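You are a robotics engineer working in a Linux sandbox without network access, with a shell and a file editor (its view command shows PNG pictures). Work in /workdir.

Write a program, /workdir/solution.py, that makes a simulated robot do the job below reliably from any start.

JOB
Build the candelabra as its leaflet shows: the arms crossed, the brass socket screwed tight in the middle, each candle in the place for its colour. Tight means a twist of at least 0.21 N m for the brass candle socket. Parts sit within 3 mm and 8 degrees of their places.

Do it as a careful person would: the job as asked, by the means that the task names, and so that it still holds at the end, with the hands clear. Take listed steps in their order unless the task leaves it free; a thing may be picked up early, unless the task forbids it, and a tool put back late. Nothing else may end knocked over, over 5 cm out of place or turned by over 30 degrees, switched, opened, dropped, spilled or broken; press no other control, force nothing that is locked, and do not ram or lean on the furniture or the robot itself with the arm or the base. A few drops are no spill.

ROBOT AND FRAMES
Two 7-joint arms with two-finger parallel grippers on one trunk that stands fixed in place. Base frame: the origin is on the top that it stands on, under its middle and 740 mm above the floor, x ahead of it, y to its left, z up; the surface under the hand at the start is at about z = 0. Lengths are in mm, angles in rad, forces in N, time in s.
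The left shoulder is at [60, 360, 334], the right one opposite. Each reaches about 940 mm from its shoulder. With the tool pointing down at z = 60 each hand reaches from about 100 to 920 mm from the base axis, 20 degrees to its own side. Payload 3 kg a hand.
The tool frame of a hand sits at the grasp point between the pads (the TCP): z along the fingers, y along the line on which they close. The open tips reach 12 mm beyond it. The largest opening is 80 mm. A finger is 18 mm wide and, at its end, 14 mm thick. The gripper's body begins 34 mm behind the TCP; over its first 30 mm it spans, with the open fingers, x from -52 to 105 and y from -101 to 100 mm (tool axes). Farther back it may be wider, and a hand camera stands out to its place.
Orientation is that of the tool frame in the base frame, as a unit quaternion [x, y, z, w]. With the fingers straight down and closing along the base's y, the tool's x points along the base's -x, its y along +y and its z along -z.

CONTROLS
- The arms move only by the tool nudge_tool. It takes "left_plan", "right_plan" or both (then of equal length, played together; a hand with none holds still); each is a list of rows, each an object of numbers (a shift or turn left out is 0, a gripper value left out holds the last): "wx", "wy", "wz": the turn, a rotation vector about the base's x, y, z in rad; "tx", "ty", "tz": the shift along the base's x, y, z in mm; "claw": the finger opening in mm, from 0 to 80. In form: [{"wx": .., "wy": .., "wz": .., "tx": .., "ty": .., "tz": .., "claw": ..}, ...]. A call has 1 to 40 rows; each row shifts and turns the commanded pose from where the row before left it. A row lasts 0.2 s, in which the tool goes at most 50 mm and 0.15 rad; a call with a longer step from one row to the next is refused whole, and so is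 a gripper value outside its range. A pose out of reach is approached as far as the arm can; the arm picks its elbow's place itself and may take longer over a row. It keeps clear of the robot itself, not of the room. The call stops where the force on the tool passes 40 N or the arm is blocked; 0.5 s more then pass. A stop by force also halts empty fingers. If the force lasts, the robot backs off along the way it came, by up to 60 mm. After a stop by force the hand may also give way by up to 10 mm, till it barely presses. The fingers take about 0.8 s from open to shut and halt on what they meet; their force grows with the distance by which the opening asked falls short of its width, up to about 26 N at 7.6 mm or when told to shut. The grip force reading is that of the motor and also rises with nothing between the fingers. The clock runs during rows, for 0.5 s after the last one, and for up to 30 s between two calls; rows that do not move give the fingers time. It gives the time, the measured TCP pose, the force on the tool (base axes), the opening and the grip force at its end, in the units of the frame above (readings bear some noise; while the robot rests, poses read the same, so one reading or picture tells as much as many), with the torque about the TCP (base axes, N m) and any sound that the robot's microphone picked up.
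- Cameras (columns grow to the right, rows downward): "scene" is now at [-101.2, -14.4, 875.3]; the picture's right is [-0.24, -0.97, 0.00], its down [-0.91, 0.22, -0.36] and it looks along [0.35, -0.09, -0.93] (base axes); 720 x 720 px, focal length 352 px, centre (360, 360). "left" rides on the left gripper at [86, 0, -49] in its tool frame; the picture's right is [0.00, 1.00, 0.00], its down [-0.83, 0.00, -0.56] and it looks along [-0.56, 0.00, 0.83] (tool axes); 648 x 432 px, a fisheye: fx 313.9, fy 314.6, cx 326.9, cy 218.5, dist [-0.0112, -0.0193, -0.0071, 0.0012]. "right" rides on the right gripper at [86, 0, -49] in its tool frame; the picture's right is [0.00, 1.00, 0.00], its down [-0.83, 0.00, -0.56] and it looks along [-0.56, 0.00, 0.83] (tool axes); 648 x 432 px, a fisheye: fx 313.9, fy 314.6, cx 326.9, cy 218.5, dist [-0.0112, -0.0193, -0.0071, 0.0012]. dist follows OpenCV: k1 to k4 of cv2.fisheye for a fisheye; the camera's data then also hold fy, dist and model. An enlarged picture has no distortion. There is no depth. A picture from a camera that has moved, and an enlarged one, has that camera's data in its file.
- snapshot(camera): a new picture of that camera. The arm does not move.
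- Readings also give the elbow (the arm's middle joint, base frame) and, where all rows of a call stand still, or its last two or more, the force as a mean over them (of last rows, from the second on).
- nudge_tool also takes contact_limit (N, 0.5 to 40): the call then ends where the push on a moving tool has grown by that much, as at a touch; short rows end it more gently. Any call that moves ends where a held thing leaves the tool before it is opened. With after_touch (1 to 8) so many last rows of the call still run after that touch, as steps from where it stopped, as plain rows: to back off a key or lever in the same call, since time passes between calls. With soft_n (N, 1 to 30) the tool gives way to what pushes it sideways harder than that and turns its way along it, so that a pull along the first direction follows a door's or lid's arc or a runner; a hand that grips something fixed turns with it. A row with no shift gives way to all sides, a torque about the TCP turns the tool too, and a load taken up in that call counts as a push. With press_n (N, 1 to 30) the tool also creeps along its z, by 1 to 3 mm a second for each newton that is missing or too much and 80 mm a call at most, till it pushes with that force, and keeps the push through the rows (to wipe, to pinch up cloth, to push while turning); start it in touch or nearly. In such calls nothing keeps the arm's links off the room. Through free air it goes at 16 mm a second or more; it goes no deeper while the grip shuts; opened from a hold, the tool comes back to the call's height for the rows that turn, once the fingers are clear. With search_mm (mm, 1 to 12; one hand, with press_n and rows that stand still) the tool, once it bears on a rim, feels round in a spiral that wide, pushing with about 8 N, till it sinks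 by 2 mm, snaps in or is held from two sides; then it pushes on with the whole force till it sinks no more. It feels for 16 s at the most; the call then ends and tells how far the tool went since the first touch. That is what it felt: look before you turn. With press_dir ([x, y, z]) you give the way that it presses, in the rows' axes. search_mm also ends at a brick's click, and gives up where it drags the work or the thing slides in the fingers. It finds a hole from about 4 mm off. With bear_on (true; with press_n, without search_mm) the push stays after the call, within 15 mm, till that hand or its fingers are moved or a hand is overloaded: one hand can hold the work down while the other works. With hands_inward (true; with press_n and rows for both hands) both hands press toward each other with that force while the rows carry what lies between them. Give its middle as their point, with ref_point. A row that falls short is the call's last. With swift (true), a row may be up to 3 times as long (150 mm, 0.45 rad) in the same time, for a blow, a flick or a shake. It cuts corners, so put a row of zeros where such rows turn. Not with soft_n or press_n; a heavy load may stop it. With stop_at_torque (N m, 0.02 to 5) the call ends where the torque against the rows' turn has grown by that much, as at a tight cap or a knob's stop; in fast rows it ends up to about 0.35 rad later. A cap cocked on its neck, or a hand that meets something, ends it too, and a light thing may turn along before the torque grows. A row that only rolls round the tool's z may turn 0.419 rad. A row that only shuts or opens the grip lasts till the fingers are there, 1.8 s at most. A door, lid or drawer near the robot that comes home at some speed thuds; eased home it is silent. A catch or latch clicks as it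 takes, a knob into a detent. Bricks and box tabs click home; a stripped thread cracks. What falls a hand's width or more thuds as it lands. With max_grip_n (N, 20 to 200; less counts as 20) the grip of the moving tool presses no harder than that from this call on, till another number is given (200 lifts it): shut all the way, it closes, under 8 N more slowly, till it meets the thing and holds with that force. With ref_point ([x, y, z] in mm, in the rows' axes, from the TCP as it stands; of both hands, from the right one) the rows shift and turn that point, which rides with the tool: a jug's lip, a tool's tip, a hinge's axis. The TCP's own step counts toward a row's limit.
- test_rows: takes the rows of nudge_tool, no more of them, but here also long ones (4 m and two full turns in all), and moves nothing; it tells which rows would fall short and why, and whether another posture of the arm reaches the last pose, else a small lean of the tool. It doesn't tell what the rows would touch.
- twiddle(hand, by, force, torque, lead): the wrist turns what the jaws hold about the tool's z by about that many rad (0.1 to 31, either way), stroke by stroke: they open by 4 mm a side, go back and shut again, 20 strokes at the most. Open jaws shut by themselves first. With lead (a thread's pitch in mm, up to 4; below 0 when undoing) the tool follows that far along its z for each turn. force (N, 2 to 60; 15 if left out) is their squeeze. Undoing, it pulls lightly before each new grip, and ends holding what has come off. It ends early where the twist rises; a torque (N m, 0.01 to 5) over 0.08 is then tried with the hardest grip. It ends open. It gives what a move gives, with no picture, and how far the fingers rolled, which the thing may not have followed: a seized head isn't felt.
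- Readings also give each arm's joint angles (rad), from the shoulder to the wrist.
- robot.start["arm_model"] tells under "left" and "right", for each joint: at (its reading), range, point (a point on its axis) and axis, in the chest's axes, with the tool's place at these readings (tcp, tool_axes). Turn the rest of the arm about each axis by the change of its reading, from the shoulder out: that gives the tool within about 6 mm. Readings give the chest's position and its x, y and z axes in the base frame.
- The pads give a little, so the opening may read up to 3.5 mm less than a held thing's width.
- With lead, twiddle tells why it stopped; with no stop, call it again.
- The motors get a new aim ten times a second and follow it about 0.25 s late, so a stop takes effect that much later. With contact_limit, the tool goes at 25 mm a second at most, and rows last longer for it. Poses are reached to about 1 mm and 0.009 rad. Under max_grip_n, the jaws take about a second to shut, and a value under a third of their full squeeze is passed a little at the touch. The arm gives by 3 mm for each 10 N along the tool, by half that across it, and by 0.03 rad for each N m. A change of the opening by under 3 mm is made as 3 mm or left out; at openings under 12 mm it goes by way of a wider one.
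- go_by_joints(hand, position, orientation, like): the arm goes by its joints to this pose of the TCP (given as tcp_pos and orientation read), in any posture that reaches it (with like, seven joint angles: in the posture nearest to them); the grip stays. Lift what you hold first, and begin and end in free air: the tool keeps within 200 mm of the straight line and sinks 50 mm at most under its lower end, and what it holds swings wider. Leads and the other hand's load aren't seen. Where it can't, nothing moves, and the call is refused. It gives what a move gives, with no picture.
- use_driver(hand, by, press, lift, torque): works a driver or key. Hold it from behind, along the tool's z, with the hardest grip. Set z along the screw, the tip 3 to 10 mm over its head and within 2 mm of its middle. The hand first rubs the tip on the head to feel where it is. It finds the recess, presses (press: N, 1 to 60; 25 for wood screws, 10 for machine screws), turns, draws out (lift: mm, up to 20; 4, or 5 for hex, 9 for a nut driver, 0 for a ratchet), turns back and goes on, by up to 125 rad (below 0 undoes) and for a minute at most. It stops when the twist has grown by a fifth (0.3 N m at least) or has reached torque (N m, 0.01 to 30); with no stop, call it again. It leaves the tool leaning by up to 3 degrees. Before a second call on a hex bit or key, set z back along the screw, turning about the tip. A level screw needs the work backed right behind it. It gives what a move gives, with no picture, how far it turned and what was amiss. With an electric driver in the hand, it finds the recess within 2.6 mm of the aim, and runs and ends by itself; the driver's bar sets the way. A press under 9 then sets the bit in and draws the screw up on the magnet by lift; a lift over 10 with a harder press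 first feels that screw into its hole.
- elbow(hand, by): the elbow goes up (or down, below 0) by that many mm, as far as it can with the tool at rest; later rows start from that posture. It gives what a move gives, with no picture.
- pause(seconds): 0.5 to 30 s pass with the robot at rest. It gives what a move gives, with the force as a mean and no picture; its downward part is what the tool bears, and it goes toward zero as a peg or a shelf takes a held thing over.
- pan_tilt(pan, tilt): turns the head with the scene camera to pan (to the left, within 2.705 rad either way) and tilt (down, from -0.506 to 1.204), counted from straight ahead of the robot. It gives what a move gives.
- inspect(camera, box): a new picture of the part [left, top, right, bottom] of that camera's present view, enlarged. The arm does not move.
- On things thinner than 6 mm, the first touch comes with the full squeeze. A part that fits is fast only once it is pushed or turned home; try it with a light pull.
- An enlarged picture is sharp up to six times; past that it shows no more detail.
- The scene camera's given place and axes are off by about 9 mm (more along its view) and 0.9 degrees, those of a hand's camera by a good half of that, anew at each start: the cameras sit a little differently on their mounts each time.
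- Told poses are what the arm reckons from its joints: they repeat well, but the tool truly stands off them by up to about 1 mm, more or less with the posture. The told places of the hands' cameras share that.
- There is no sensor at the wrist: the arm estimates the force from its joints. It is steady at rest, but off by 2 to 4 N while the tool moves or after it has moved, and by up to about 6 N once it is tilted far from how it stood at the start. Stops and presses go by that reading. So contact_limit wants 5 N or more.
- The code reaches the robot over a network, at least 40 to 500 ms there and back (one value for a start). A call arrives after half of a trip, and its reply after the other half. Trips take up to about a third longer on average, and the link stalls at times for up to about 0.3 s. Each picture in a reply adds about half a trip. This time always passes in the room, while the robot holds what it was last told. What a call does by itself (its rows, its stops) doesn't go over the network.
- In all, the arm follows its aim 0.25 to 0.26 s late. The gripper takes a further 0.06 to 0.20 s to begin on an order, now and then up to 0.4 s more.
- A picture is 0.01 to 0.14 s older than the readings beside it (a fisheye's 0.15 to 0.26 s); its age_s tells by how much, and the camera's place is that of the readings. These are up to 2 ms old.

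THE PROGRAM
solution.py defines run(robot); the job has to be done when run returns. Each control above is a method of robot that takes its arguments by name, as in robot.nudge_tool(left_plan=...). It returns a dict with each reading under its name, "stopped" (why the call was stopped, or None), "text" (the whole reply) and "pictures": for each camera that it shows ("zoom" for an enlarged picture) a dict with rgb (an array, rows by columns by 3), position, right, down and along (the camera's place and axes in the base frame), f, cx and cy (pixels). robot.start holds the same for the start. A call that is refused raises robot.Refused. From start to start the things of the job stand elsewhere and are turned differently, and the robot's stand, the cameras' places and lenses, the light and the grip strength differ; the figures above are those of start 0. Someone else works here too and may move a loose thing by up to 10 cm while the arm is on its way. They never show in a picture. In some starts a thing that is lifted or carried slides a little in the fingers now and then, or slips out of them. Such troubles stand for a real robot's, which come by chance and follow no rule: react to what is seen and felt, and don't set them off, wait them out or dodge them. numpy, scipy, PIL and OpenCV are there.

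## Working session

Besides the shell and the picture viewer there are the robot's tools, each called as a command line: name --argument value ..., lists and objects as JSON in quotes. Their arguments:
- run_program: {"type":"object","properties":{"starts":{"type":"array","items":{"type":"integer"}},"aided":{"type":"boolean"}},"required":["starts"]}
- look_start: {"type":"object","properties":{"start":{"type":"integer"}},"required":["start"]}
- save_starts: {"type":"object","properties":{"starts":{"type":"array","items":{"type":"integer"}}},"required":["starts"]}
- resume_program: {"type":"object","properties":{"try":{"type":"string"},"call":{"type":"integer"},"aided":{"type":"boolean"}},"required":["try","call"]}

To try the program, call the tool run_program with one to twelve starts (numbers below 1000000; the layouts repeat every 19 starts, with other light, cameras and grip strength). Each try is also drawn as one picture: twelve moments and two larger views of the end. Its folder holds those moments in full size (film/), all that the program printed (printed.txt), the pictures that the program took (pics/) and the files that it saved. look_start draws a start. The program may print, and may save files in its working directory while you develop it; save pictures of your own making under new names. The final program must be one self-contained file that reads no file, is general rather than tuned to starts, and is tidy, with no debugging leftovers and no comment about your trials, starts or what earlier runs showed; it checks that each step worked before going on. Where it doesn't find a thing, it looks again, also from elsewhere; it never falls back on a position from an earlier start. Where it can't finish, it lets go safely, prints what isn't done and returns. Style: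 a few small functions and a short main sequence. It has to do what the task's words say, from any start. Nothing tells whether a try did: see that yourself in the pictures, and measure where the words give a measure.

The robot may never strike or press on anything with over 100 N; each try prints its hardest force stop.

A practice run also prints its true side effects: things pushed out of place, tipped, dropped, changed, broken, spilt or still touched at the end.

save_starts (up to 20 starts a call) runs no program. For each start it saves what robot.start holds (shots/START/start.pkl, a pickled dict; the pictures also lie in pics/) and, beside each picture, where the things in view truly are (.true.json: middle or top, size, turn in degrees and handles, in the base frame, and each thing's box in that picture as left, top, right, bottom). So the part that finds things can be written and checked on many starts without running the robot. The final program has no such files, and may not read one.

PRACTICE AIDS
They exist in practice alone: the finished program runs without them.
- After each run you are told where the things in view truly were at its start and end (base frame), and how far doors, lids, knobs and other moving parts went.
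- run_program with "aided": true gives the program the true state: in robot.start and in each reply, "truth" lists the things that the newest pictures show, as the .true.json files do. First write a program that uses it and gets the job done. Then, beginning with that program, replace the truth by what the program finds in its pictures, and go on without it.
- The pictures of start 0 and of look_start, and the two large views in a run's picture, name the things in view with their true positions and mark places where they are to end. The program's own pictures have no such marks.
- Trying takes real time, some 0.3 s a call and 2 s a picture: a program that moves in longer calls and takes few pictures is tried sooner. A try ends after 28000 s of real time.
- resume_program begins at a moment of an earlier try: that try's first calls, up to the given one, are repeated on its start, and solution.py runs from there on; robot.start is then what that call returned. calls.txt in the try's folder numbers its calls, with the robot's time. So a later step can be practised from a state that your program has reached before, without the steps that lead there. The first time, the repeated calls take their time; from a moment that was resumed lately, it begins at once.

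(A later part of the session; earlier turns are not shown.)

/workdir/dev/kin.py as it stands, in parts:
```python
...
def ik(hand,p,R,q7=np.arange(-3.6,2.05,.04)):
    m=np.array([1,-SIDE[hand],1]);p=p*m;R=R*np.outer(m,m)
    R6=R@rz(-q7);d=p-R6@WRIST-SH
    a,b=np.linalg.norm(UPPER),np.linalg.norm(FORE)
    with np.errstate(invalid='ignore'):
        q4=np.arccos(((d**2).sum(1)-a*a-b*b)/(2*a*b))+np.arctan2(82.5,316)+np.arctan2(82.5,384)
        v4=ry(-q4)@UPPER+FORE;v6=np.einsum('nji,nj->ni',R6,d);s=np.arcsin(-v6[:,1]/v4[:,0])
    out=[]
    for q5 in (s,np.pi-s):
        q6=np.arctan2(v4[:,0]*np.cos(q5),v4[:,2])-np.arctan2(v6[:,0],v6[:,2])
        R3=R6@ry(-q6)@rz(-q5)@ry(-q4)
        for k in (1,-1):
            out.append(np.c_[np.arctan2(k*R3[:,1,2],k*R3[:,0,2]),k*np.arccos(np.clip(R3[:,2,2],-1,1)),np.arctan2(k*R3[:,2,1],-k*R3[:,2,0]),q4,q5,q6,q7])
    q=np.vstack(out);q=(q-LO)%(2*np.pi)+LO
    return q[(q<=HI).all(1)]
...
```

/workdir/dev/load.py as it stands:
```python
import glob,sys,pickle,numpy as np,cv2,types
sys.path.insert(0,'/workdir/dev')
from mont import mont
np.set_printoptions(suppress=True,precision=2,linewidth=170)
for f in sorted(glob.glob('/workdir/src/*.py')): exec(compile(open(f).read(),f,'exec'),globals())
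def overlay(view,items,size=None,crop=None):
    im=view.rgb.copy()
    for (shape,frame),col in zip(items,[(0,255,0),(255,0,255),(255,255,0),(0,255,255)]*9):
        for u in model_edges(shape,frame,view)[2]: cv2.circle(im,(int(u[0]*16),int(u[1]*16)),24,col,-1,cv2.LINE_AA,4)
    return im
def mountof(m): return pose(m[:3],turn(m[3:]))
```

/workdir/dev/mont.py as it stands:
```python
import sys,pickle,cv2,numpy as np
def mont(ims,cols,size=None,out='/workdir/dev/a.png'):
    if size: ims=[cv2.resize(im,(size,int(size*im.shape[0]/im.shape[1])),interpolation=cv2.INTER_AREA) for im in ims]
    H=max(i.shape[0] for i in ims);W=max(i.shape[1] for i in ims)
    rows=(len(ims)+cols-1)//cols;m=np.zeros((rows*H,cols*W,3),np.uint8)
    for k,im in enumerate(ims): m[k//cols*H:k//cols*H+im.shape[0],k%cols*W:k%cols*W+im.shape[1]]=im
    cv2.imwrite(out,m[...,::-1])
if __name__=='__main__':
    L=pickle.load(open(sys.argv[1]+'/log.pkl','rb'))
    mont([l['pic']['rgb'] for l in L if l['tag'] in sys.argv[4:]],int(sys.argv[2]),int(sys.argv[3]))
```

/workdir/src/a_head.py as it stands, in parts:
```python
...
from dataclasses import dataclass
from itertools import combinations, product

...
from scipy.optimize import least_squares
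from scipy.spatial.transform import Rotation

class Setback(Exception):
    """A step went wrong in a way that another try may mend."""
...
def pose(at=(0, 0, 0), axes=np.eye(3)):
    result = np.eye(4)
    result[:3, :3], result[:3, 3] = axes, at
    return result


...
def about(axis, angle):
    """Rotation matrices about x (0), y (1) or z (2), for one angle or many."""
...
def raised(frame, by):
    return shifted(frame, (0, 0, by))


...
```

View /workdir/dev/a.png

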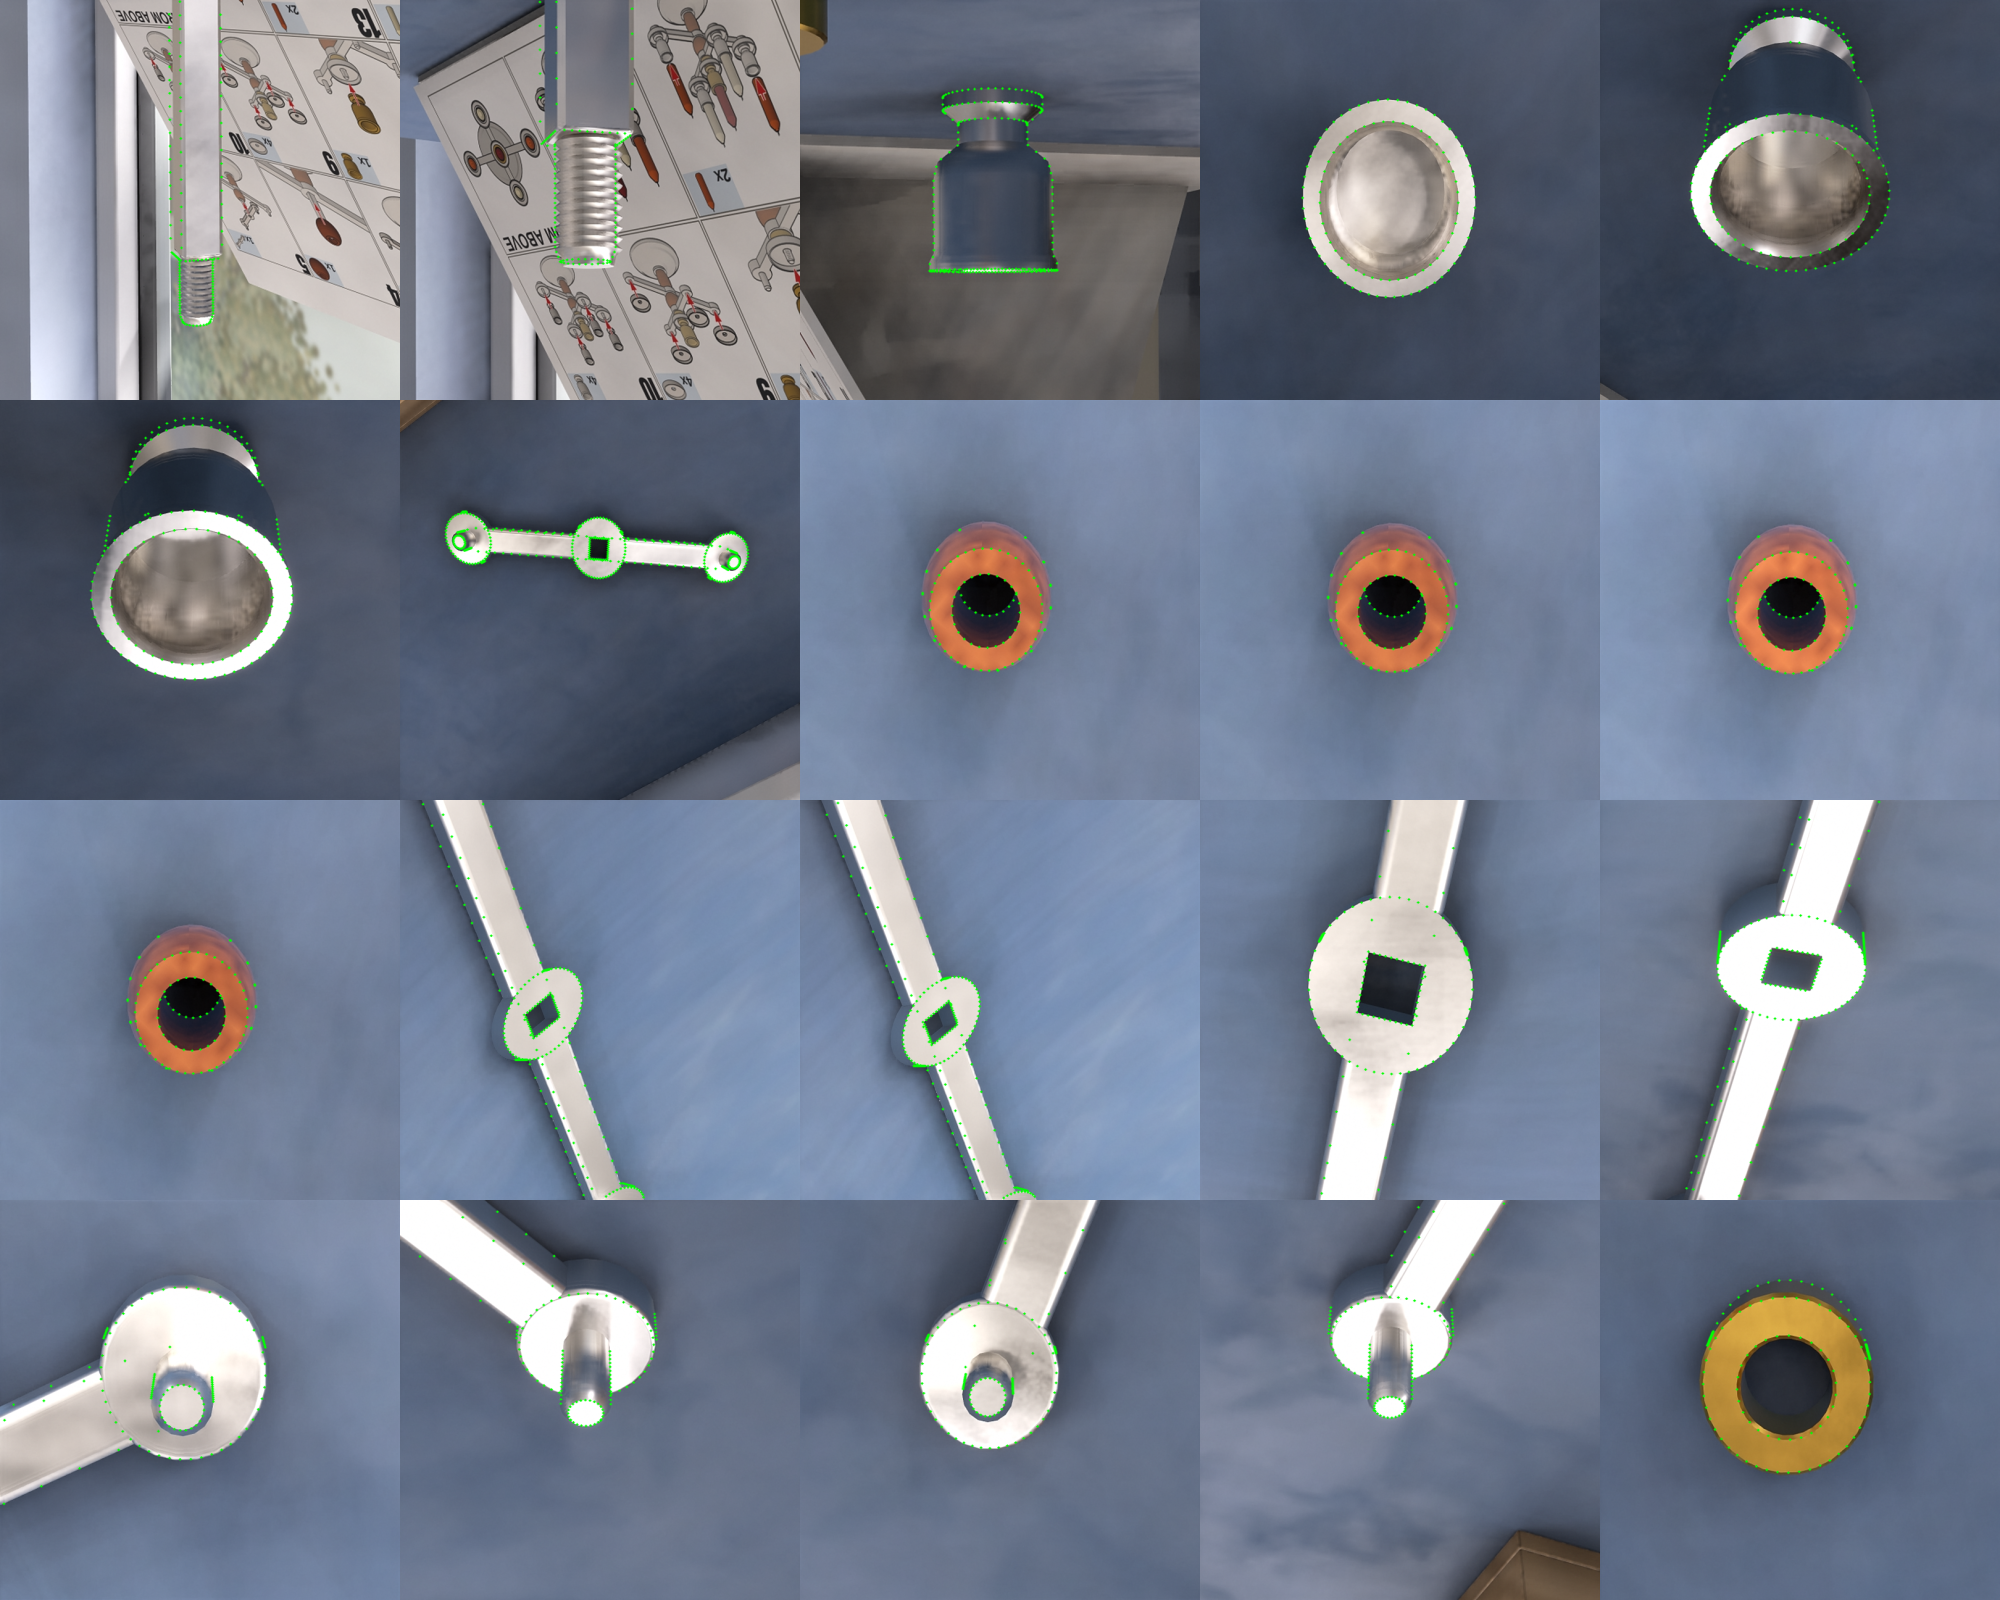

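```bash
cd /workdir; python3 - <<'E'
import pickle
s=pickle.load(open('shots/0/start.pkl','rb'))
print(s.keys());print(s['arm_model'])
E
grep -n "STOP\|REFUSED" runs/*/log.txt | head; ls runs/007_start0; head -c 1500 runs/007_start0/calls.txt
```

```text
dict_keys(['stopped', 'text', 'time', 'left_tcp_pos', 'left_orientation', 'left_ft_force', 'left_wrist_torque', 'left_finger_gap', 'left_finger_force', 'left_joint angles', 'left_elbow', 'right_tcp_pos', 'right_orientation', 'right_ft_force', 'right_wrist_torque', 'right_finger_gap', 'right_finger_force', 'right_joint angles', 'right_elbow', 'chest position', 'chest axes', 'head pan, tilt', 'pictures', 'arm_model'])
{'left': {'at': [0.25517, -0.16301, 0.1042, 2.23542, 0.01937, 1.06832, 0.34854], 'range': [[-2.86234, 2.86234], [-1.72788, 1.72788], [-2.86234, 2.86234], [0.10472, 3.03687], [-2.86234, 2.86234], [-0.57596, 3.12414], [-3.64774, 2.07694]], 'point': [[60.0, 360.0, 0.0], [60.0, 360.0, 0.0], [10.4, 373.0, 311.8], [86.5, 344.2, 325.2], [439.6, 214.1, 212.6], [439.6, 214.1, 212.6], [522.3, 184.0, 105.6]], 'axis': [[0.0, 0.0, -1.0], [0.2524, 0.9676, 0.0], [0.1571, -0.041, -0.9867], [0.3504, 0.9365, 0.0169], [-0.8237, 0.2995, 0.4814], [0.3417, 0.9398, 0.0], [-0.0001, 0.0001, 1.0]], 'slides': [False, False, False, False, False, False, False], 'tcp': [522.3, 184.0, 5.6], 'tool_axes': [[-1.0, 0.0002, -0.0001], [0.0002, 1.0, -0.0001], [0.0001, -0.0001, -1.0]]}, 'right': {'at': [0.07627, 0.00646, 0.03368, 2.16648, -0.00035, 0.96813, 0.11013], 'range': [[-2.86234, 2.86234], [-1.72788, 1.72788], [-2.86234, 2.86234], [0.10472, 3.03687], [-2.86234, 2.86234], [-0.57596, 3.12414], [-3.64774, 2.07694]], 'point': [[60.0, -360.0, 0.0], [60.0, -360.0, 0.0], [62.0, -359.8, 316.0], [144.0, -350.8, 315.5], [505.0, -310.9, 166.0], [505.0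, -310.9, 166.0], [592.6, -301.2, 59.1]], 'axis': [[0.0, 0.0, 1.0], [-0.0762, 0.9971, 0.0], [0.0064, 0.0005, 1.0], [-0.1097, 0.994, 0.0002], [0.8192, 0.0906, -0.5663], [-0.1099, 0.9939, -0.0001], [0.0006, 0.0, -1.0]], 'slides': [False, False, False, False, False, False, False], 'tcp': [592.6, -301.2, -40.9], 'tool_axes': [[-1.0, 0.0, -0.0006], [0.0, 1.0, 0.0], [0.0006, 0.0, -1.0]]}}
runs/005_start0/log.txt:33:REFUSED [  86. -488.  100.] it found no way there; nothing moved
runs/005_start0/log.txt:34:REFUSED [ 220. -441.  100.] it found no way there; nothing moved
runs/006_start0/log.txt:5:REFUSED [ 220. -441.   80.] it found no way there; nothing moved
runs/006_start0/log.txt:7:REFUSED [ 220. -441.   80.] it found no way there; nothing moved
runs/006_start0/log.txt:9:REFUSED [ 220. -441.   80.] it found no way there; nothing moved
runs/006_start0/log.txt:23:REFUSED [ 220. -441.   80.] it found no way there; nothing moved
runs/006_start0/log.txt:25:REFUSED [ 220. -441.   80.] it found no way there; nothing moved
runs/006_start0/log.txt:27:REFUSED [ 220. -441.   80.] it found no way there; nothing moved
runs/006_start0/log.txt:29:REFUSED [ 220. -441.  140.] it found no way there; nothing moved
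runs/006_start0/log.txt:61:REFUSED [ 220. -441.  140.] it found no way there; nothing moved
calls.txt
film
film.png
log.pkl
log.txt
pics
printed.txt
solution.py
1 1.2 s nudge_tool
2 3.7 s go_by_joints
3 6.2 s go_by_joints
4 7.5 s nudge_tool
5 7.5 s inspect
6 8.7 s go_by_joints
7 10.0 s nudge_tool
8 10.1 s inspect
9 11.5 s go_by_joints
10 12.9 s nudge_tool
11 12.9 s inspect
12 14.2 s go_by_joints
13 15.6 s nudge_tool
14 15.6 s inspect
15 18.4 s go_by_joints
16 19.7 s nudge_tool
17 19.8 s inspect
18 24.4 s go_by_joints
19 25.8 s nudge_tool
20 25.8 s inspect
21 30.4 s go_by_joints
22 31.7 s nudge_tool
23 31.8 s inspect
24 36.5 s go_by_joints
25 37.9 s nudge_tool
26 38.0 s inspect
27 38.8 s nudge_tool
28 45.0 s go_by_joints
29 47.0 s nudge_tool
30 47.0 s inspect
31 48.4 s nudge_tool
32 49.4 s go_by_joints
33 51.3 s nudge_tool
34 51.4 s inspect
35 52.9 s nudge_tool
36 60.5 s go_by_joints
37 63.8 s nudge_tool
38 63.9 s inspect
39 64.0 s inspect
40 65.3 s nudge_tool
41 67.2 s go_by_joints
42 68.8 s nudge_tool
43 68.8 s inspect
44 69.8 s nudge_tool
45 77.4 s go_by_joints
46 79.4 s nudge_tool
47 79.5 s inspect
48 80.8 s nudge_tool
49 82.8 s go_by_joints
50 84.8 s nudge_tool
51 84.8 s inspect
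52 84.9 s inspect
53 86.3 s nudge_tool
54 90.1 s go_by_joints
55 91.4 s nudge_tool
56 91.5 s inspect
57 93.2 s go_by_joints
58 94.5 s nudge_tool
59 94.6 s inspect
60 97.0 s go_by_joints
61 98.3 s nudge_tool
62 98.4 s inspect
63 99.6 s nudge_tool
64 102.5 s go_by_joints
65 103.8 s nudge_tool
66 103.9 s inspect
67 105.8 s go_by_joints
68 107.2 s nudge_tool
69 107.2 s inspect
70 108.9 s go_by_joints
71 110.3 s nudge_tool
72 110.3 s inspect
73 113.3 s go_by_j
```

```bash
cd /workdir; cut -c1-330 runs/006_start0/log.txt | head -70; cat runs/006_start0/solution.py
```

```text
1 right go [ 592 -301  400] err [-0.2 -0.2  0.1] [ 0. -0.  0.] F [1.4, -0.2, 1.2] gap 79.9 0.1 q [0.075, -0.08, 0.033, 1.986, 0.003, 1.234, 0.108]
2 right joints [ 320. -579.  270.] err [-0.55 -0.57 -0.2 ] [-0. -0.  0.] dq [ 0.01 -0.   -0.02  0.   -0.01 -0.    0.01] t 2.1 1.1 max 0.81 None []
3 right joints [ 320. -579.  120.] err [0.05 0.13 0.  ] [0. 0. 0.] dq [ 0.03 -0.   -0.03 -0.   -0.01  0.    0.01] t 1.5 0.7 max 0.56 None []
-- [220, -441, 20] 80 0 [-1.4   0.11  1.11  2.89  2.71 -0.23 -2.54] ad; no clear posture reaches the last pose from here; it does with the tool turned by [0.122, 0.227, 0.0] rad about the base axes)
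REFUSED [ 220. -441.   80.] it found no way there; nothing moved
-- [220, -441, 20] 80 1.0 [ 0.46  0.11 -1.11  2.89 -2.71 -0.23  1.54] ad; no clear posture reaches the last pose from here; it does with the tool turned by [-0.14, 0.227, 0.0] rad about the base axes)
REFUSED [ 220. -441.   80.] it found no way there; nothing moved
-- [220, -441, 20] 80 1.57 [ 0.46  0.11 -1.11  2.89 -2.71 -0.23  0.97] ad; no clear posture reaches the last pose from here; it does with the tool turned by [0.244, 0.471, 0.0] rad about the base axes)
REFUSED [ 220. -441.   80.] it found no way there; nothing moved
-- [220, -441, 20] 80 2.2 [-1.39  0.11  1.1   2.89  2.71 -0.23  1.54] ow 1: joint 4 at its end (1 is at the shoulder); short by 85.0 mm and 1.047 rad; another posture of the arm reaches the last pose)
4 right joints [ 220. -441.   80.] err [-0.1  0.  -0.1] [0. 0. 0.] dq [ 0.07 -0.   -0.1  -0.01  0.06 -0.   -0.08] t 4.8 2.4 max 2.73 None []
[-1.321, 0.101, 1.007, 2.88, 2.766, -0.227, 1.457]
7 right go [ 220. -441.   58.] err [0.4 0.1 0.4] [-0.  0.  0.] F [-0.8, -0.8, 1.2] gap 79.9 0.1 q [-0.815, 0.141, 0.651, 2.929, 2.416, -0.134, 1.963]
8 right go [ 220. -441.   80.] err [-0.7  0.3 -0.6] [-0.  0.  0.] F [-0.8, -0.9, -0.6] gap 79.9 0.0 q [-1.325, 0.099, 1.026, 2.885, 2.74, -0.223, 1.501]
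9 right joints [ 320. -579.  120.] err [-0.45  0.13 -0.4 ] [0. 0. 0.] dq [-0.05  0.    0.06 -0.    0.02  0.   -0.02] t 4.4 2.2 max 2.74 None []
-- [220, -441, 20] 80 3.14 [-1.39  0.11  1.1   2.89  2.71 -0.23  0.6 ] ow 1: joint 4 at its end (1 is at the shoulder); short by 84.0 mm and 1.484 rad; another posture of the arm reaches the last pose)
10 right joints [ 220. -441.   80.] err [-0.2 -0.3  0.2] [-0. -0. -0.] dq [-0.01 -0.    0.01  0.   -0.   -0.    0.01] t 4.4 2.1 max 2.69 None []
[-1.4, 0.103, 1.112, 2.889, 2.71, -0.227, 0.606]
13 right go [ 220. -441.   58.] err [0.1 0.5 0. ] [0. 0. 0.] F [0.5, -0.2, -0.2] gap 79.9 0.0 q [-0.876, 0.141, 0.735, 2.946, 2.342, -0.131, 1.119]
14 right go [ 220. -441.   80.] err [ 0.5 -0.2  0.1] [-0.  0.  0.] F [-0.2, -0.9, -0.5] gap 79.9 0.0 q [-1.553, 0.133, 1.325, 2.913, 2.552, -0.236, 0.815]
15 right joints [ 320. -579.  120.] err [-0.25  0.53  0.  ] [ 0. -0.  0.] dq [ 0.01 -0.   -0.    0.    0.    0.   -0.  ] t 4.2 2.1 max 2.55 None []
-- [220, -441, 20] 80 -2.2 [ 0.46  0.11 -1.1   2.89 -2.71 -0.23 -1.54] ad; no clear posture reaches the last pose from here; it does with the tool turned by [0.227, 0.122, 0.0] rad about the base axes)
REFUSED [ 220. -441.   80.] it found no way there; nothing moved
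-- [220, -441, 20] 80 -1.57 [ 0.46  0.11 -1.1   2.89 -2.71 -0.23 -2.17] ad; no clear posture reaches the last pose from here; it does with the tool turned by [0.244, 0.471, 0.0] rad about the base axes)
REFUSED [ 220. -441.   80.] it found no way there; nothing moved
-- [220, -441, 20] 80 -1 [ 0.46  0.11 -1.1   2.89 -2.71 -0.23 -2.74] d; no clear posture reaches the last pose from here; it does with the tool turned by [-0.035, 0.262, 0.0] rad about the base axes)
REFUSED [ 220. -441.   80.] it found no way there; nothing moved
-- [220, -441, 20] 140 0 [ 0.44 -0.26 -0.74  2.89  2.75 -0.47 -2.61] ow 1 (row 1: the arm would meet the robot's body; short by 107.0 mm and 0.0 rad; another posture of the arm reaches the last pose)
REFUSED [ 220. -441.  140.] it found no way there; nothing moved
-- [220, -441, 20] 140 1.0 [-1.38 -0.26  0.74  2.89 -2.75 -0.47  1.61] ow 1: joint 4 at its end (1 is at the shoulder); short by 88.0 mm and 0.524 rad; another posture of the arm reaches the last pose)
16 right joints [ 220. -441.  140.] err [-0.3  0.2  0.1] [-0. -0. -0.] dq [-0.04 -0.02  0.02  0.01  0.04 -0.   -0.06] t 4.9 2.2 max 2.75 None []
[-1.421, -0.276, 0.768, 2.904, -2.71, -0.473, 1.553]
19 right go [ 220. -441.   58.] err [ 0.5 -0.4 56.6] [-0.  0. -0.] F [0.4, -0.5, 0.5] gap 79.9 0.1 q [-1.564, -0.143, 0.963, 2.882, -2.815, -0.363, 1.7]
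20 right go [ 220. -441.  140.] err [-1.2  0.3 -0.1] [-0.   -0.    0.01] F [-0.9, -1.1, -1.2] gap 79.9 0.1 q [-1.487, -0.298, 0.822, 2.909, -2.667, -0.483, 1.487]
21 right joints [ 320. -579.  120.] err [ 0.05 -0.17 -0.2 ] [ 0. -0.  0.] dq [ 0.03 -0.   -0.03  0.   -0.01 -0.    0.  ] t 4.3 2.2 max 2.67 None []
-- [220, -441, 20] 140 1.57 [-1.38 -0.26  0.74  2.89 -2.75 -0.47  1.04] ow 1: joint 4 at its end (1 is at the shoulder); short by 87.0 mm and 0.785 rad; another posture of the arm reaches the last pose)
22 right joints [ 220. -441.  140.] err [-0.1 -0.4 -0.3] [0. 0. 0.] dq [-0.02 -0.    0.01  0.    0.01 -0.   -0.02] t 4.5 2.2 max 2.75 None []
[-1.395, -0.26, 0.754, 2.894, -2.744, -0.469, 1.021]
25 right go [ 220. -441.   58.] err [ 0.   0.5 60.2] [0. 0. 0.] F [0.1, 0.1, 1.9] gap 79.9 0.0 q [-1.477, -0.155, 0.871, 2.889, -2.81, -0.372, 1.115]
26 right go [ 220. -441.  140.] err [ 0.5 -0.8  0.4] [-0.    0.   -0.01] F [1.0, 1.0, 0.6] gap 79.9 0.0 q [-1.401, -0.264, 0.763, 2.894, -2.74, -0.473, 1.028]
27 right joints [ 320. -579.  120.] err [0.25 0.13 0.4 ] [-0. -0.  0.] dq [ 0.09 -0.   -0.1   0.   -0.04 -0.    0.02] t 4.4 2.3 max 2.74 None []
-- [220, -441, 20] 140 2.2 [-1.38 -0.26  0.74  2.89 -2.75 -0.47  0.41] (row 1: joint 4 at its end (1 is at the shoulder); short by 87.0 mm and 1.1 rad; another posture of the arm reaches the last pose)
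28 right joints [ 220. -441.  140.] err [-0.5  0.  -0.3] [ 0. -0.  0.] dq [-0.01 -0.    0.01  0.    0.01 -0.   -0.02] t 4.5 2.2 max 2.72 None []
[-1.389, -0.258, 0.749, 2.896, -2.744, -0.469, 0.393]
31 right go [ 220. -441.   58.] err [ 0.3  0.  54. ] [0. 0. 0.] F [0.4, -1.0, 2.2] gap 79.9 0.1 q [-1.513, -0.117, 0.927, 2.88, -2.857, -0.346, 0.55]
32 right go [ 220. -441.  140.] err [ 0.6 -0.2 -0.7] [0. 0. 0.] F [-0.1, -0.4, 1.0] gap 79.9 0.1 q [-1.398, -0.257, 0.759, 2.894, -2.742, -0.466, 0.394]
33 right joints [ 320. -579.  120.] err [-0.55 -0.27  0.  ] [-0. -0.  0.] dq [ 0.04 -0.   -0.05  0.   -0.02 -0.    0.02] t 4.4 2.0 max 2.74 None []
-- [220, -441, 20] 140 3.14 [-1.38 -0.26  0.74  2.89 -2.75 -0.47 -0.53] ow 1: joint 4 at its end (1 is at the shoulder); short by 87.0 mm and 1.553 rad; another posture of the arm reaches the last pose)
34 right joints [ 220. -441.  140.] err [-0.2 -0.3 -0.3] [ 0.  0. -0.] dq [-0.01  0.    0.01 -0.    0.   -0.   -0.  ] t 4.4 2.1 max 2.73 None []
[-1.389, -0.253, 0.752, 2.892, -2.751, -0.469, -0.532]
37 right go [ 220. -441.   58.] err [ 0.2 -0.1 53.5] [ 0.  0. -0.] F [-0.9, 0.1, 0.5] gap 79.9 0.0 q [-1.511, -0.112, 0.93, 2.878, -2.873, -0.344, -0.367]
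38 right go [ 220. -441.  140.] err [0.2 0.2 0.5] [-0.   -0.    0.01] F [1.0, 0.6, -0.1] gap 79.9 0.1 q [-1.415, -0.278, 0.768, 2.902, -2.712, -0.473, -0.59]
39 right joints [ 320. -579.  120.] err [ 0.25  0.13 -0.2 ] [-0.01  0.    0.  ] dq [-0.01  0.    0.01  0.   -0.01 -0.    0.01] t 4.4 2.1 max 2.71 None []
-- [220, -441, 20] 140 -2.2 [ 0.44 -0.26 -0.74  2.89  2.75 -0.47 -0.41] ow 1: joint 4 at its end (1 is at the shoulder); short by 88.0 mm and 1.117 rad; another posture of the arm reaches the last pose)
40 right joints [ 220. -441.  140.] err [-0.5  0.4  0.1] [ 0. -0. -0.] dq [ 0.04 -0.02 -0.03  0.01 -0.03 -0.    0.05] t 4.5 2.2 max 2.77 None []
[0.483, -0.272, -0.771, 2.901, 2.719, -0.473, -0.363]
43 right go [ 220. -441.   58.] err [-0.3  0.1 53.5] [ 0. -0.  0.] F [-0.5, 0.1, 1.1] gap 79.9 0.0 q [0.627, -0.129, -0.965, 2.887, 2.824, -0.344, -0.51]
44 right go [ 220. -441.  140.] err [0.9 0.1 0.2] [-0.  0. -0.] F [-0.9, 2.5, 0.9] gap 79.9 0.1 q [0.496, -0.267, -0.78, 2.896, 2.719, -0.478, -0.36]
45 right joints [ 320. -579.  120.] err [-0.05  0.73 -0.1 ] [ 0. -0.  0.] dq [ 0.08 -0.   -0.09  0.   -0.03 -0.    0.02] t 4.5 2.3 max 2.72 None []
-- [220, -441, 20] 140 -1.57 [ 0.44 -0.26 -0.74  2.89  2.75 -0.47 -1.04] ow 1: joint 4 at its end (1 is at the shoulder); short by 87.0 mm and 0.803 rad; another posture of the arm reaches the last pose)
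REFUSED [ 220. -441.  140.] it found no way there; nothing moved
-- [220, -441, 20] 140 -1 [ 0.44 -0.26 -0.74  2.89  2.75 -0.47 -1.61] ow 1: joint 4 at its end (1 is at the shoulder); short by 88.0 mm and 0.524 rad; another posture of the arm reaches the last pose)
REFUSED [ 220. -441.  140.] it found no way there; nothing moved
46 right joints [ 127.7 -693.2  120. ] err [-0.18  0.2   0.1 ] [-0. -0. -0.] dq [ 0.05 -0.   -0.06  0.   -0.02 -0.    0.01] t 2.0 0.9 max 0.76 None []
-- [86, -488, 5] 80 0 [-0.29 -0.06 -0.9   3.02  2.84 -0.17 -2.67] row 1: joint 4 at its end (1 is at the shoulder); short by 132.0 mm and 0.0 rad; no clear posture reaches the last pose from here)
REFUSED [  86. -488.   80.] it found no way there; nothing moved
-- [86, -488, 5] 80 1.0 [-2.45 -0.06  0.9   3.02 -2.84 -0.17  1.67] w 1: joint 4 at its end (1 is at the shoulder); short by 130.0 mm and 0.611 rad; no clear posture reaches the last pose from here)
REFUSED [  86. -488.   80.] it found no way there; nothing moved
-- [86, -488, 5] 80 1.57 [-2.45 -0.06  0.9   3.02 -2.84 -0.17  1.1 ] w 1: joint 4 at its end (1 is at the shoulder); short by 129.0 mm and 0.942 rad; no clear posture reaches the last pose from here)
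REFUSED [  86. -488.   80.] it found no way there; nothing moved
import sys; sys.path.insert(0,'/workdir/dev')
from ex import *
np.set_printoptions(suppress=True,precision=2,linewidth=200)
def run(robot):
    e=Ex(robot)
    e.go('right',[592,-301,400])
    for X in ([220,-441,20],[86,-488,5]):
        a=np.arctan2(X[1]+360,X[0]-60)
        for z in (80,140):
          for dh in (0,1.,1.57,2.2,3.14,-2.2,-1.57,-1):
            gate=np.array([60+340*np.cos(min(a,-.7)),-360+340*np.sin(min(a,-.7)),120])
            if np.linalg.norm(e.pose('right')[0]-gate)>5:
                if e.pose('right')[0][2]>300: e.joints('right',gate+[0,0,150],ori(a))
                if e.joints('right',gate,ori(a)) is None: e.save();return
            p=np.array([X[0],X[1],z],float);R=ori(a+dh)
            p0,R0=e.pose('right');w=Rot.from_matrix(R@R0.T).as_rotvec()
            t=robot.test_rows(right_plan=[dict(zip(('tx','ty','tz','wx','wy','wz'),map(float,np.r_[p-p0,w])))])
            try:q=best('right',p,R)
            except Exception: q=None
            e.say('--',X,z,dh,q,t['text'][-130:])
            if q is None: continue
            if e.joints('right',p,R,q) is None: continue
            e.say(e.r['right_joint angles'])
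            e.zoom('right',X,40,'near');e.snap('scene','scene')
            e.go('right',[p[0],p[1],58],R,hold=2)
            e.go('right',p,R)
    e.save()
```

```bash
cd /workdir; cat > src/d_arms.py <<'E'
# ---------------------------------------------------------------- the arms and the room they need

SIDES = {'left': 1, 'right': -1}
LOWEST = np.array([-2.862, -1.728, -2.862, 0.105, -2.862, -0.576, -3.648])
HIGHEST = np.array([2.862, 1.728, 2.862, 3.037, 2.862, 3.124, 2.077])
SHOULDER, UPPER_ARM, FOREARM, WRIST = np.array([(60, -360, 334), (82.5, 0, 316), (-82.5, 0, 384), (-88, 0, 207)])


def chain(start, end, radius, count):
    """Balls in a row. Bodies are given as balls: x, y, z and radius."""
    return np.c_[np.linspace(start, end, count), np.full(count, radius)]


def placed(frame, balls):
    centres = balls[:, :3] @ np.swapaxes(frame[..., :3, :3], -1, -2) + frame[..., None, :3, 3]
    return np.concatenate([centres, np.broadcast_to(balls[:, 3:], centres.shape[:-1] + (1,))], -1)


def clearance(balls, obstacles):
    """The least gap to the obstacles, for one body or for each of many."""
    flat = balls.reshape(-1, 4)
    gaps = (cdist(flat[:, :3], obstacles[:, :3]) - obstacles[:, 3]).min(1) - flat[:, 3]
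    return gaps.reshape(balls.shape[:-1]).min(-1)


TABLE = np.array([(300, 0, -1e7, 1e7)])
TRUNK = np.vstack([chain((0, 0, 20), (0, 0, 800), 42, 22), [(40, 0, 80, 42)]]
                  + [chain((60, y, 30), (60, y, 250), 76, 6) for y in (-360, 360)]
                  + [chain((-20, y - 30, 40), (-20, y + 30, 40), 85, 2) for y in (-360, 360)]
                  + [chain((85, y - 35, -15), (85, y + 35, -15), 50, 3) for y in (-360, 360)])
PALM = np.vstack([chain((0, -87, -51), (0, 87, -51), 17, 13), chain((0, -78, -82), (0, 78, -82), 28, 7),
                  [(94, 0, -65, 21), (60, 0, -84, 14), (0, 60, -140, 32), (0, -60, -140, 32)],
                  chain((-42, -7, -56), (-42, 7, -56), 13, 2), [(-38, 0, -76, 20)],
                  chain((0, 0, -140), (0, 0, -215), 48, 3)])


def fingers(gap):
    return np.array([(0, side * (gap / 2 + out), z, radius) for side in (-1, 1)
                     for out, z, radius in ((7, 5, 10), (8, -7, 11), (16, -24, 13))])


def pointing(heading, tilt=0.0):
    """Tool axes: the camera looks toward the heading, and the fingers lean that way by the tilt."""
    return about(2, heading) @ about(1, -tilt) @ np.diag([-1, 1, -1])


def forward(side, q):
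    """The tool's pose and the arm's balls for one set of joint angles or for many."""
    mirror = np.array([1, -SIDES[side], 1])
    turns = list(accumulate((about(axis, q[..., n]) for n, axis in enumerate((2, 1, 2, 1, 2, 1, 2))), np.matmul))
    elbow = SHOULDER + turns[2] @ UPPER_ARM
    wrist = elbow + turns[3] @ FOREARM
    tool = np.zeros(q.shape[:-1] + (4, 4)) + np.eye(4)
    tool[..., :3, :3], tool[..., :3, 3] = turns[6] * np.outer(mirror, mirror), (wrist + turns[5] @ WRIST) * mirror
    links = [(elbow, 95), (wrist, 60), (wrist + 75 * turns[5][..., 1], 50), (wrist - 75 * turns[5][..., 1], 50)]
    links += [(wrist + turns[3] @ (0, 0, -back), 72) for back in (110, 200, 290)]
    links += [(SHOULDER + turns[2] @ (0, 0, up), 85) for up in (110, 220)]
    return tool, np.stack([np.insert(centre * mirror, 3, radius, -1) for centre, radius in links], -2)


def inverse(side, tool):
    """All joint angles that reach a tool pose, in fine steps of the last joint."""
    mirror = np.array([1, -SIDES[side], 1])
    q7 = np.arange(LOWEST[6], HIGHEST[6], 0.02)
    hand = tool[:3, :3] * np.outer(mirror, mirror) @ about(2, -q7)
    span = tool[:3, 3] * mirror - hand @ WRIST - SHOULDER
    upper, fore = norm(UPPER_ARM), norm(FOREARM)
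    with np.errstate(invalid='ignore'):
        q4 = np.arccos(((span ** 2).sum(1) - upper ** 2 - fore ** 2) / (2 * upper * fore))
        q4 += np.arctan2(UPPER_ARM[0], UPPER_ARM[2]) - np.arctan2(FOREARM[0], FOREARM[2])
        in_forearm, in_hand = about(1, -q4) @ UPPER_ARM + FOREARM, np.einsum('nji,nj->ni', hand, span)
        roll = np.arcsin(-in_hand[:, 1] / in_forearm[:, 0])
    found = []
    for q5, sign in product((roll, np.pi - roll), (1, -1)):
        q6 = np.arctan2(in_forearm[:, 0] * np.cos(q5), in_forearm[:, 2]) - np.arctan2(in_hand[:, 0], in_hand[:, 2])
        arm = hand @ about(1, -q6) @ about(2, -q5) @ about(1, -q4)
        found.append(np.c_[np.arctan2(sign * arm[:, 1, 2], sign * arm[:, 0, 2]), sign * np.arccos(np.clip(arm[:, 2, 2], -1, 1)),
                           np.arctan2(sign * arm[:, 2, 1], -sign * arm[:, 2, 0]), q4, q5, q6, q7])
    q = (np.vstack(found) - LOWEST) % (2 * np.pi) + LOWEST
    return q[((q > LOWEST + 0.04) & (q < HIGHEST - 0.04)).all(1)]


def posture(side, tool, obstacles, near=None):
    """The easiest clear joint angles for a tool pose, with their strain; infinite strain if there are none."""
    q = inverse(side, tool)
    strain = 5 * np.maximum(0.35 - np.minimum(q - LOWEST, HIGHEST - q), 0).sum(1)
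    strain += 0.4 * abs(q[:, [2, 4]]).sum(1) + 0.1 * abs(q[:, 6]) + 3 * np.maximum(1 - q[:, 3], 0)
    merit = strain if near is None else strain + 2 * abs(q - near).sum(1)
    few = np.argsort(merit)[:36:3]
    if len(few):
        arm = forward(side, q[few])[1]
        for n in few[(clearance(arm, obstacles) > 8) & (arm[:, 0, 2] > 330)]:
            return q[n], strain[n]
    return None, np.inf


def route(side, start, goal, obstacles, load):
    """The quickest clear way between two postures, as postures between which the joints go straight."""
    def room(q):
        tool, arm = forward(side, q)
        return clearance(np.concatenate([arm, placed(tool, np.vstack([PALM, load]))], -2), obstacles)

    stops = [start, goal] + [np.array([swing, 0, 0, 2.0, 0, 1.15, roll]) for swing in (-0.9, 0, 0.9) for roll in (-2, 0)]
    for q in (start, goal):
        tool = forward(side, q)[0]
        for lift in (50, 110, 180, 280):
            q = posture(side, raised(tool, lift), obstacles, q)[0]
            if q is None:
                break
            stops.append(q)
    need = np.minimum(room(np.array(stops)) - 3, 20)
    lengths = np.zeros((len(stops), len(stops)))
    for a, b in combinations(range(len(stops)), 2):
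        if min(need[max(a, 2):b + 1:max(b - max(a, 2), 1)], default=20) < 0:
            continue
        length = abs(stops[a] - stops[b]).max()
        if room(np.linspace(stops[a], stops[b], int(length / 0.07) + 5)).min() >= min(need[a], need[b]):
            lengths[a, b] = length + 0.6
    before = dijkstra(lengths, directed=False, indices=0, return_predecessors=True)[1]
    way = [1]
    while way[0] > 0:
        way.insert(0, before[way[0]])
    if way[0] < 0:
        raise Setback('no clear way for the %s arm' % side)
    return [stops[n] for n in way]
E
python3 - <<'E'
p='/workdir/src/a_head.py';s=open(p).read()
s=s.replace('from itertools import combinations, product','from itertools import accumulate, combinations, product')
s=s.replace('from scipy.spatial.transform','from scipy.sparse.csgraph import dijkstra\nfrom scipy.spatial.distance import cdist\nfrom scipy.spatial.transform')
open(p,'w').write(s)
p='/workdir/src/d_arms.py';s=open(p).read()
s=s.replace('''    need = np.minimum(room(np.array(stops)) - 3, 20)
    lengths = np.zeros((len(stops), len(stops)))
    for a, b in combinations(range(len(stops)), 2):
        if min(need[max(a, 2):b + 1:max(b - max(a, 2), 1)], default=20) < 0:
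            continue
''','''    stops = stops[:2] + [q for q in stops[2:] if room(q) > 8]
    need = np.minimum(room(np.array(stops)) - 3, 20)
    lengths = np.zeros((len(stops), len(stops)))
    for a, b in combinations(range(len(stops)), 2):
''')
open(p,'w').write(s)
E
cd dev; cat > t2.py <<'E'
from load import *
import time
obs=np.vstack([TABLE,TRUNK])
q=np.array([0.255, -0.162, 0.105, 2.236, 0.019, 1.068, 0.349]);print(forward('left',q))
for X in ([220,-441,20],[86,-488,11],[60+110,-360,11],[60,-360-110,11],[60+150,-360,11],[60+240,-360,11],[60+290,-360,11]):
    az=np.arctan2(X[1]+360,X[0]-60);print(X);t=time.time()
    for tilt in (0,.25,.5,-.25,-.5,-.7):
        row=''
        for dh in np.arange(-3,3.2,.26):
            T=pose(X,pointing(az+dh,tilt));c=min(clearance(placed(T,PALM),obs),clearance(placed(T,fingers(60)),obs[1:]))
            q,s=posture('right',T,obs);q2,s2=posture('right',T@pose((0,0,-45)),obs,q) if q is not None else (None,np.inf)
            row+='  c  ' if c<3 else '  -  ' if q is None else '  h  ' if q2 is None or abs(q-q2).max()>.8 else '%4.1f '%max(s,s2)
        print('%5.2f'%tilt,row)
    print(time.time()-t)
t=time.time();a=posture('right',pose((500,100,80),pointing(1)),obs)[0];b=posture('right',pose((300,-600,80),pointing(-1)),obs)[0]
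print(np.array(route('right',a,b,np.vstack([obs,chain((450,-250,0),(450,-250,200),50,200)]),fingers(40))),time.time()-t)
E
python3 t2.py
```

```text
(array([[ -1.  ,   0.  ,  -0.  , 522.15],
       [  0.  ,   1.  ,   0.  , 183.86],
       [  0.  ,   0.  ,  -1.  , 338.77],
       [  0.  ,   0.  ,   0.  ,   1.  ]]), array([[ 86.85, 344.06, 659.1 ,  95.  ],
       [439.68, 213.85, 545.88,  60.  ],
       [414.  , 143.39, 545.86,  50.  ],
       [465.36, 284.32, 545.9 ,  50.  ],
       [349.18, 246.82, 599.  ,  72.  ],
       [275.13, 273.79, 642.46,  72.  ],
       [201.08, 300.76, 685.93,  72.  ],
       [ 42.83, 364.48, 442.56,  85.  ],
       [ 25.66, 368.95, 551.12,  85.  ]]))
[220, -441, 20]
 0.00   h    h    h    h    h    c    c    h    h    h    h    c    c    c    h    h    h    c    c    h    h    h    h    h  
 0.25  2.7  2.7  2.5  2.4  2.2  2.1   c    c   3.4   h    c    c    c    c    h   3.5   c    c   2.1  2.2  2.4  2.6  2.7  2.8 
 0.50  2.2   h    h    h   3.2  2.4   c    c    c    c    c    c    c    c    c    c    c    c   2.4  3.1   h   2.7  2.3  2.3 
-0.25   -    h    h    h    c    c   2.4  2.6  2.7  2.9  3.0  2.9  3.0  2.9  2.8  2.7  2.5  2.7   c    c    c    h    h    -  
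-0.50   c    c    c    c    c    c   2.7  3.5   h    h    h   2.0   h    h    h    h   3.8  2.7   c    c    c    c    c    c  
-0.70   c    c    c    c    c    c    h   1.7  1.5  1.3  1.1  1.0  1.0  1.1  1.3  1.5  1.7   h    c    c    c    c    c    c  
0.43937063217163086
[86, -488, 11]
 0.00   c    c    c    c    c    c    c    c    c    c    c    c    c    c    c    c    c    c    c    c    c    c    c    c  
 0.25  2.8  2.7  2.6   c    c    c    c    c    c    c    c    c    c    c    c    c    c    c    c    c    c    c    c   2.8 
 0.50   c    c    c    c    c    c    c    c    c    c    c    c    c    c    c    c    c    c    c    c    c    c    c    c  
-0.25   c    c    c    c    c    c    c    c    c    c    c    c    c    c    c    c    c    c    c    c    c    c    c    c  
-0.50   c    c    c    c    c    c    c    c    c    c    c    c    c    c    c   3.2   c    c    c    c    c    c    c    c  
-0.70   c    c    c    c    c    c    c    c    c    c   1.8  1.7  1.7  1.8  2.0  2.3   c    c    c    c    c    c    c    c  
0.3316769599914551
[170, -360, 11]
 0.00   c    c    c    c    c    c    c    c    c    c    c    c    c    c    c    c    c    c    c    c    c    c    c    c  
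 0.25   c    c    c    c    c    c    c    c    c    c    c    c    c    c    c    c    c    c    c    c    c    c    c    c  
 0.50   c    c    c    c    c    c    c    c    c    c    c    c    c    c    c    c    c    c    c    c    c    c    c    c  
-0.25   c    c    c    c    c    c    c    c    c    c    c    c    c    c    c    c    c    c    c    c    c    c    c    c  
-0.50   c    c    c    c    c    c    c    c    c    c    c    c    c    c    c    c    c    c    c    c    c    c    c    c  
-0.70   c    c    c    c    c    c    c    c    c    c    c    c    c    c    c    c    c    c    c    c    c    c    c    c  
0.25679993629455566
[60, -470, 11]
 0.00   c    c    c    c    c    c    c    c    c    c    c    c    c    c    c    c    c    c    c    c    c    c    c    c  
 0.25   c    c    c    c    c    c    c    c    c    c    c    c    c    c    c    c    c    c    c    c    c    c    c    c  
 0.50   c    c    c    c    c    c    c    c    c    c    c    c    c    c    c    c    c    c    c    c    c    c    c    c  
-0.25   c    c    c    c    c    c    c    c    c    c    c    c    c    c    c    c    c    c    c    c    c    c    c    c  
-0.50   c    c    c    c    c    c    c    c    c    c    c    c    c    c    c    c    c    c    c    c    c    c    c    c  
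-0.70   c    c    c    c    c    c    c    c    c    c    c    c    c    c    c    c    c    c    c    c    c    c    c    c  
0.26682376861572266
[210, -360, 11]
 0.00   h    h    h    c    c    c    c    c    c    c    c    c    c    c    c    c    c    c    c    c    c    h    h    h  
 0.25  2.7  2.6  2.5  2.3   c    c    c    c    c    c    c    c    c    c    c    c    c    c    c    c   2.3  2.5  2.6  2.7 
 0.50   c    c    c    c    c    c    c    c    c    c    c    c    c    c    c    c    c    c    c    c    c    c    c    c  
-0.25   c    c    c    c    c    c    c    c   2.8  2.9   c    c    c    c   2.7  2.6   c    c    c    c    c    c    c    c  
-0.50   c    c    c    c    c    c    c   2.9  3.9  2.7  2.6   c    c   2.6  2.7  3.9  2.9   c    c    c    c    c    c    c  
-0.70   c    c    c    c    c    c    c    h   1.8  1.6  1.5  1.4  1.3  1.5  1.6  1.8   h    c    c    c    c    c    c    c  
0.32050228118896484
[300, -360, 11]
 0.00  1.5  1.5  1.5  1.5  1.5  1.5  1.5  1.6  1.6  1.6  1.6  1.7  1.7  1.9  1.6  1.6  1.6  1.5  1.5  1.5  1.5  1.5  1.5  1.5 
 0.25   h    h    h   2.4  2.1  1.6  1.4  1.7  2.1  3.9  2.7  2.9  2.9  2.7  2.5  2.1  1.7  1.4  1.6  2.0  2.4  2.7   h    h  
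 0.50   c    c    c    c    c    c    c    c    c    c    c    c    c    c    c    c    c    c    c    c    c    c    c    c  
-0.25  2.8  2.5  2.3  2.1  1.9  1.8  1.9  2.3   h    h    h    h    h    h    h    h   2.4  2.1  1.9  1.9  2.1  2.3  2.4  2.8 
-0.50   -    h    h   2.3  1.8  2.2  1.9  1.5  1.2  1.0  0.9  0.8  0.8  0.9  1.0  1.2  1.5  1.8  2.3  1.8  2.3   h    h    -  
-0.70   c    c   2.8  2.1  2.1  1.8  1.3  0.9  0.7  0.4  0.2  0.1  0.1  0.2  0.4  0.6  0.9  1.3  1.7  2.2   h   2.8   h    c  
0.35523128509521484
[350, -360, 11]
 0.00  2.1  2.1  2.0  2.0  2.0  2.1  2.1  2.1  2.2  2.2  2.2  2.2  2.9  2.2  2.2  2.2  2.1  2.1  2.1  2.0  2.0  2.0  2.0  2.1 
 0.25  1.2  1.3  1.9  2.5  3.1  2.1  1.7  1.2  1.4  1.6  1.8  1.9  1.9  1.8  1.9  1.4  1.1  1.6  2.1  1.7  1.5  1.4  1.3  1.2 
 0.50   c    c    c    c    c    c    c    c    c    c    c    c    c    c    c    c    c    c    c    c    c    c    c    c  
-0.25  1.8  1.6  1.7  1.5  1.6  1.9  1.6  1.4  1.3  1.1  1.0  0.9  0.9  1.0  1.1  1.3  1.4  1.6  1.8  1.7  1.5  1.8  1.6  1.8 
-0.50  3.8  2.7  2.1  1.7  1.9  1.5  1.2  0.8  0.5  0.3  0.1  0.1  0.0  0.1  0.3  0.5  0.8  1.1  1.5  2.0  1.7  2.1  2.5  3.7 
-0.70   -    h   2.3  1.7  1.7  1.2  0.7  0.4  0.3  0.2  0.1  0.0  0.0  0.1  0.2  0.3  0.4  0.6  1.1  1.5   h   2.2   h    -  
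0.34145307540893555
[[ 0.8   0.62  0.01  1.87 -0.01  0.65 -0.19]
 [ 0.    0.    0.    2.    0.    1.15  0.  ]
 [-0.76  0.04 -0.02  2.9   0.    0.2   0.21]] 0.25323486328125
```

```bash
cd /workdir; df -h . | tail -1; ls runs/007_start0/pics | head -5; du -sh runs/007_start0/pics; ls runs/007_start0/pics | wc -l; cat runs/007_start0/pics/005*.json; python3 - <<'E'
import pickle
s=pickle.load(open('shots/0/start.pkl','rb'))
print({k:v for k,v in s['pictures']['left'].items() if k!='rgb'})
E
```

```text
/dev/vda        252G  1.7G   80G   3% /
000_left.json
000_left.png
000_right.json
000_right.png
000_scene.json
13M	runs/007_start0/pics
56
{'position': array([436.1, 184.4, 389.3]), 'right': array([-1.2e-03,  1.0e+00, -2.0e-04]), 'down': array([0.8268, 0.0011, 0.5624]), 'along': array([ 5.624e-01,  5.000e-04, -8.268e-01]), 'f': 313.9, 'cx': 326.9, 'cy': 218.5, 'fy': 314.6, 'dist': array([-0.0112, -0.0193, -0.0071,  0.0012]), 'model': 'fisheye', 'age_s': 0.237}cat: 'runs/007_start0/pics/005*.json': No such file or directory
```

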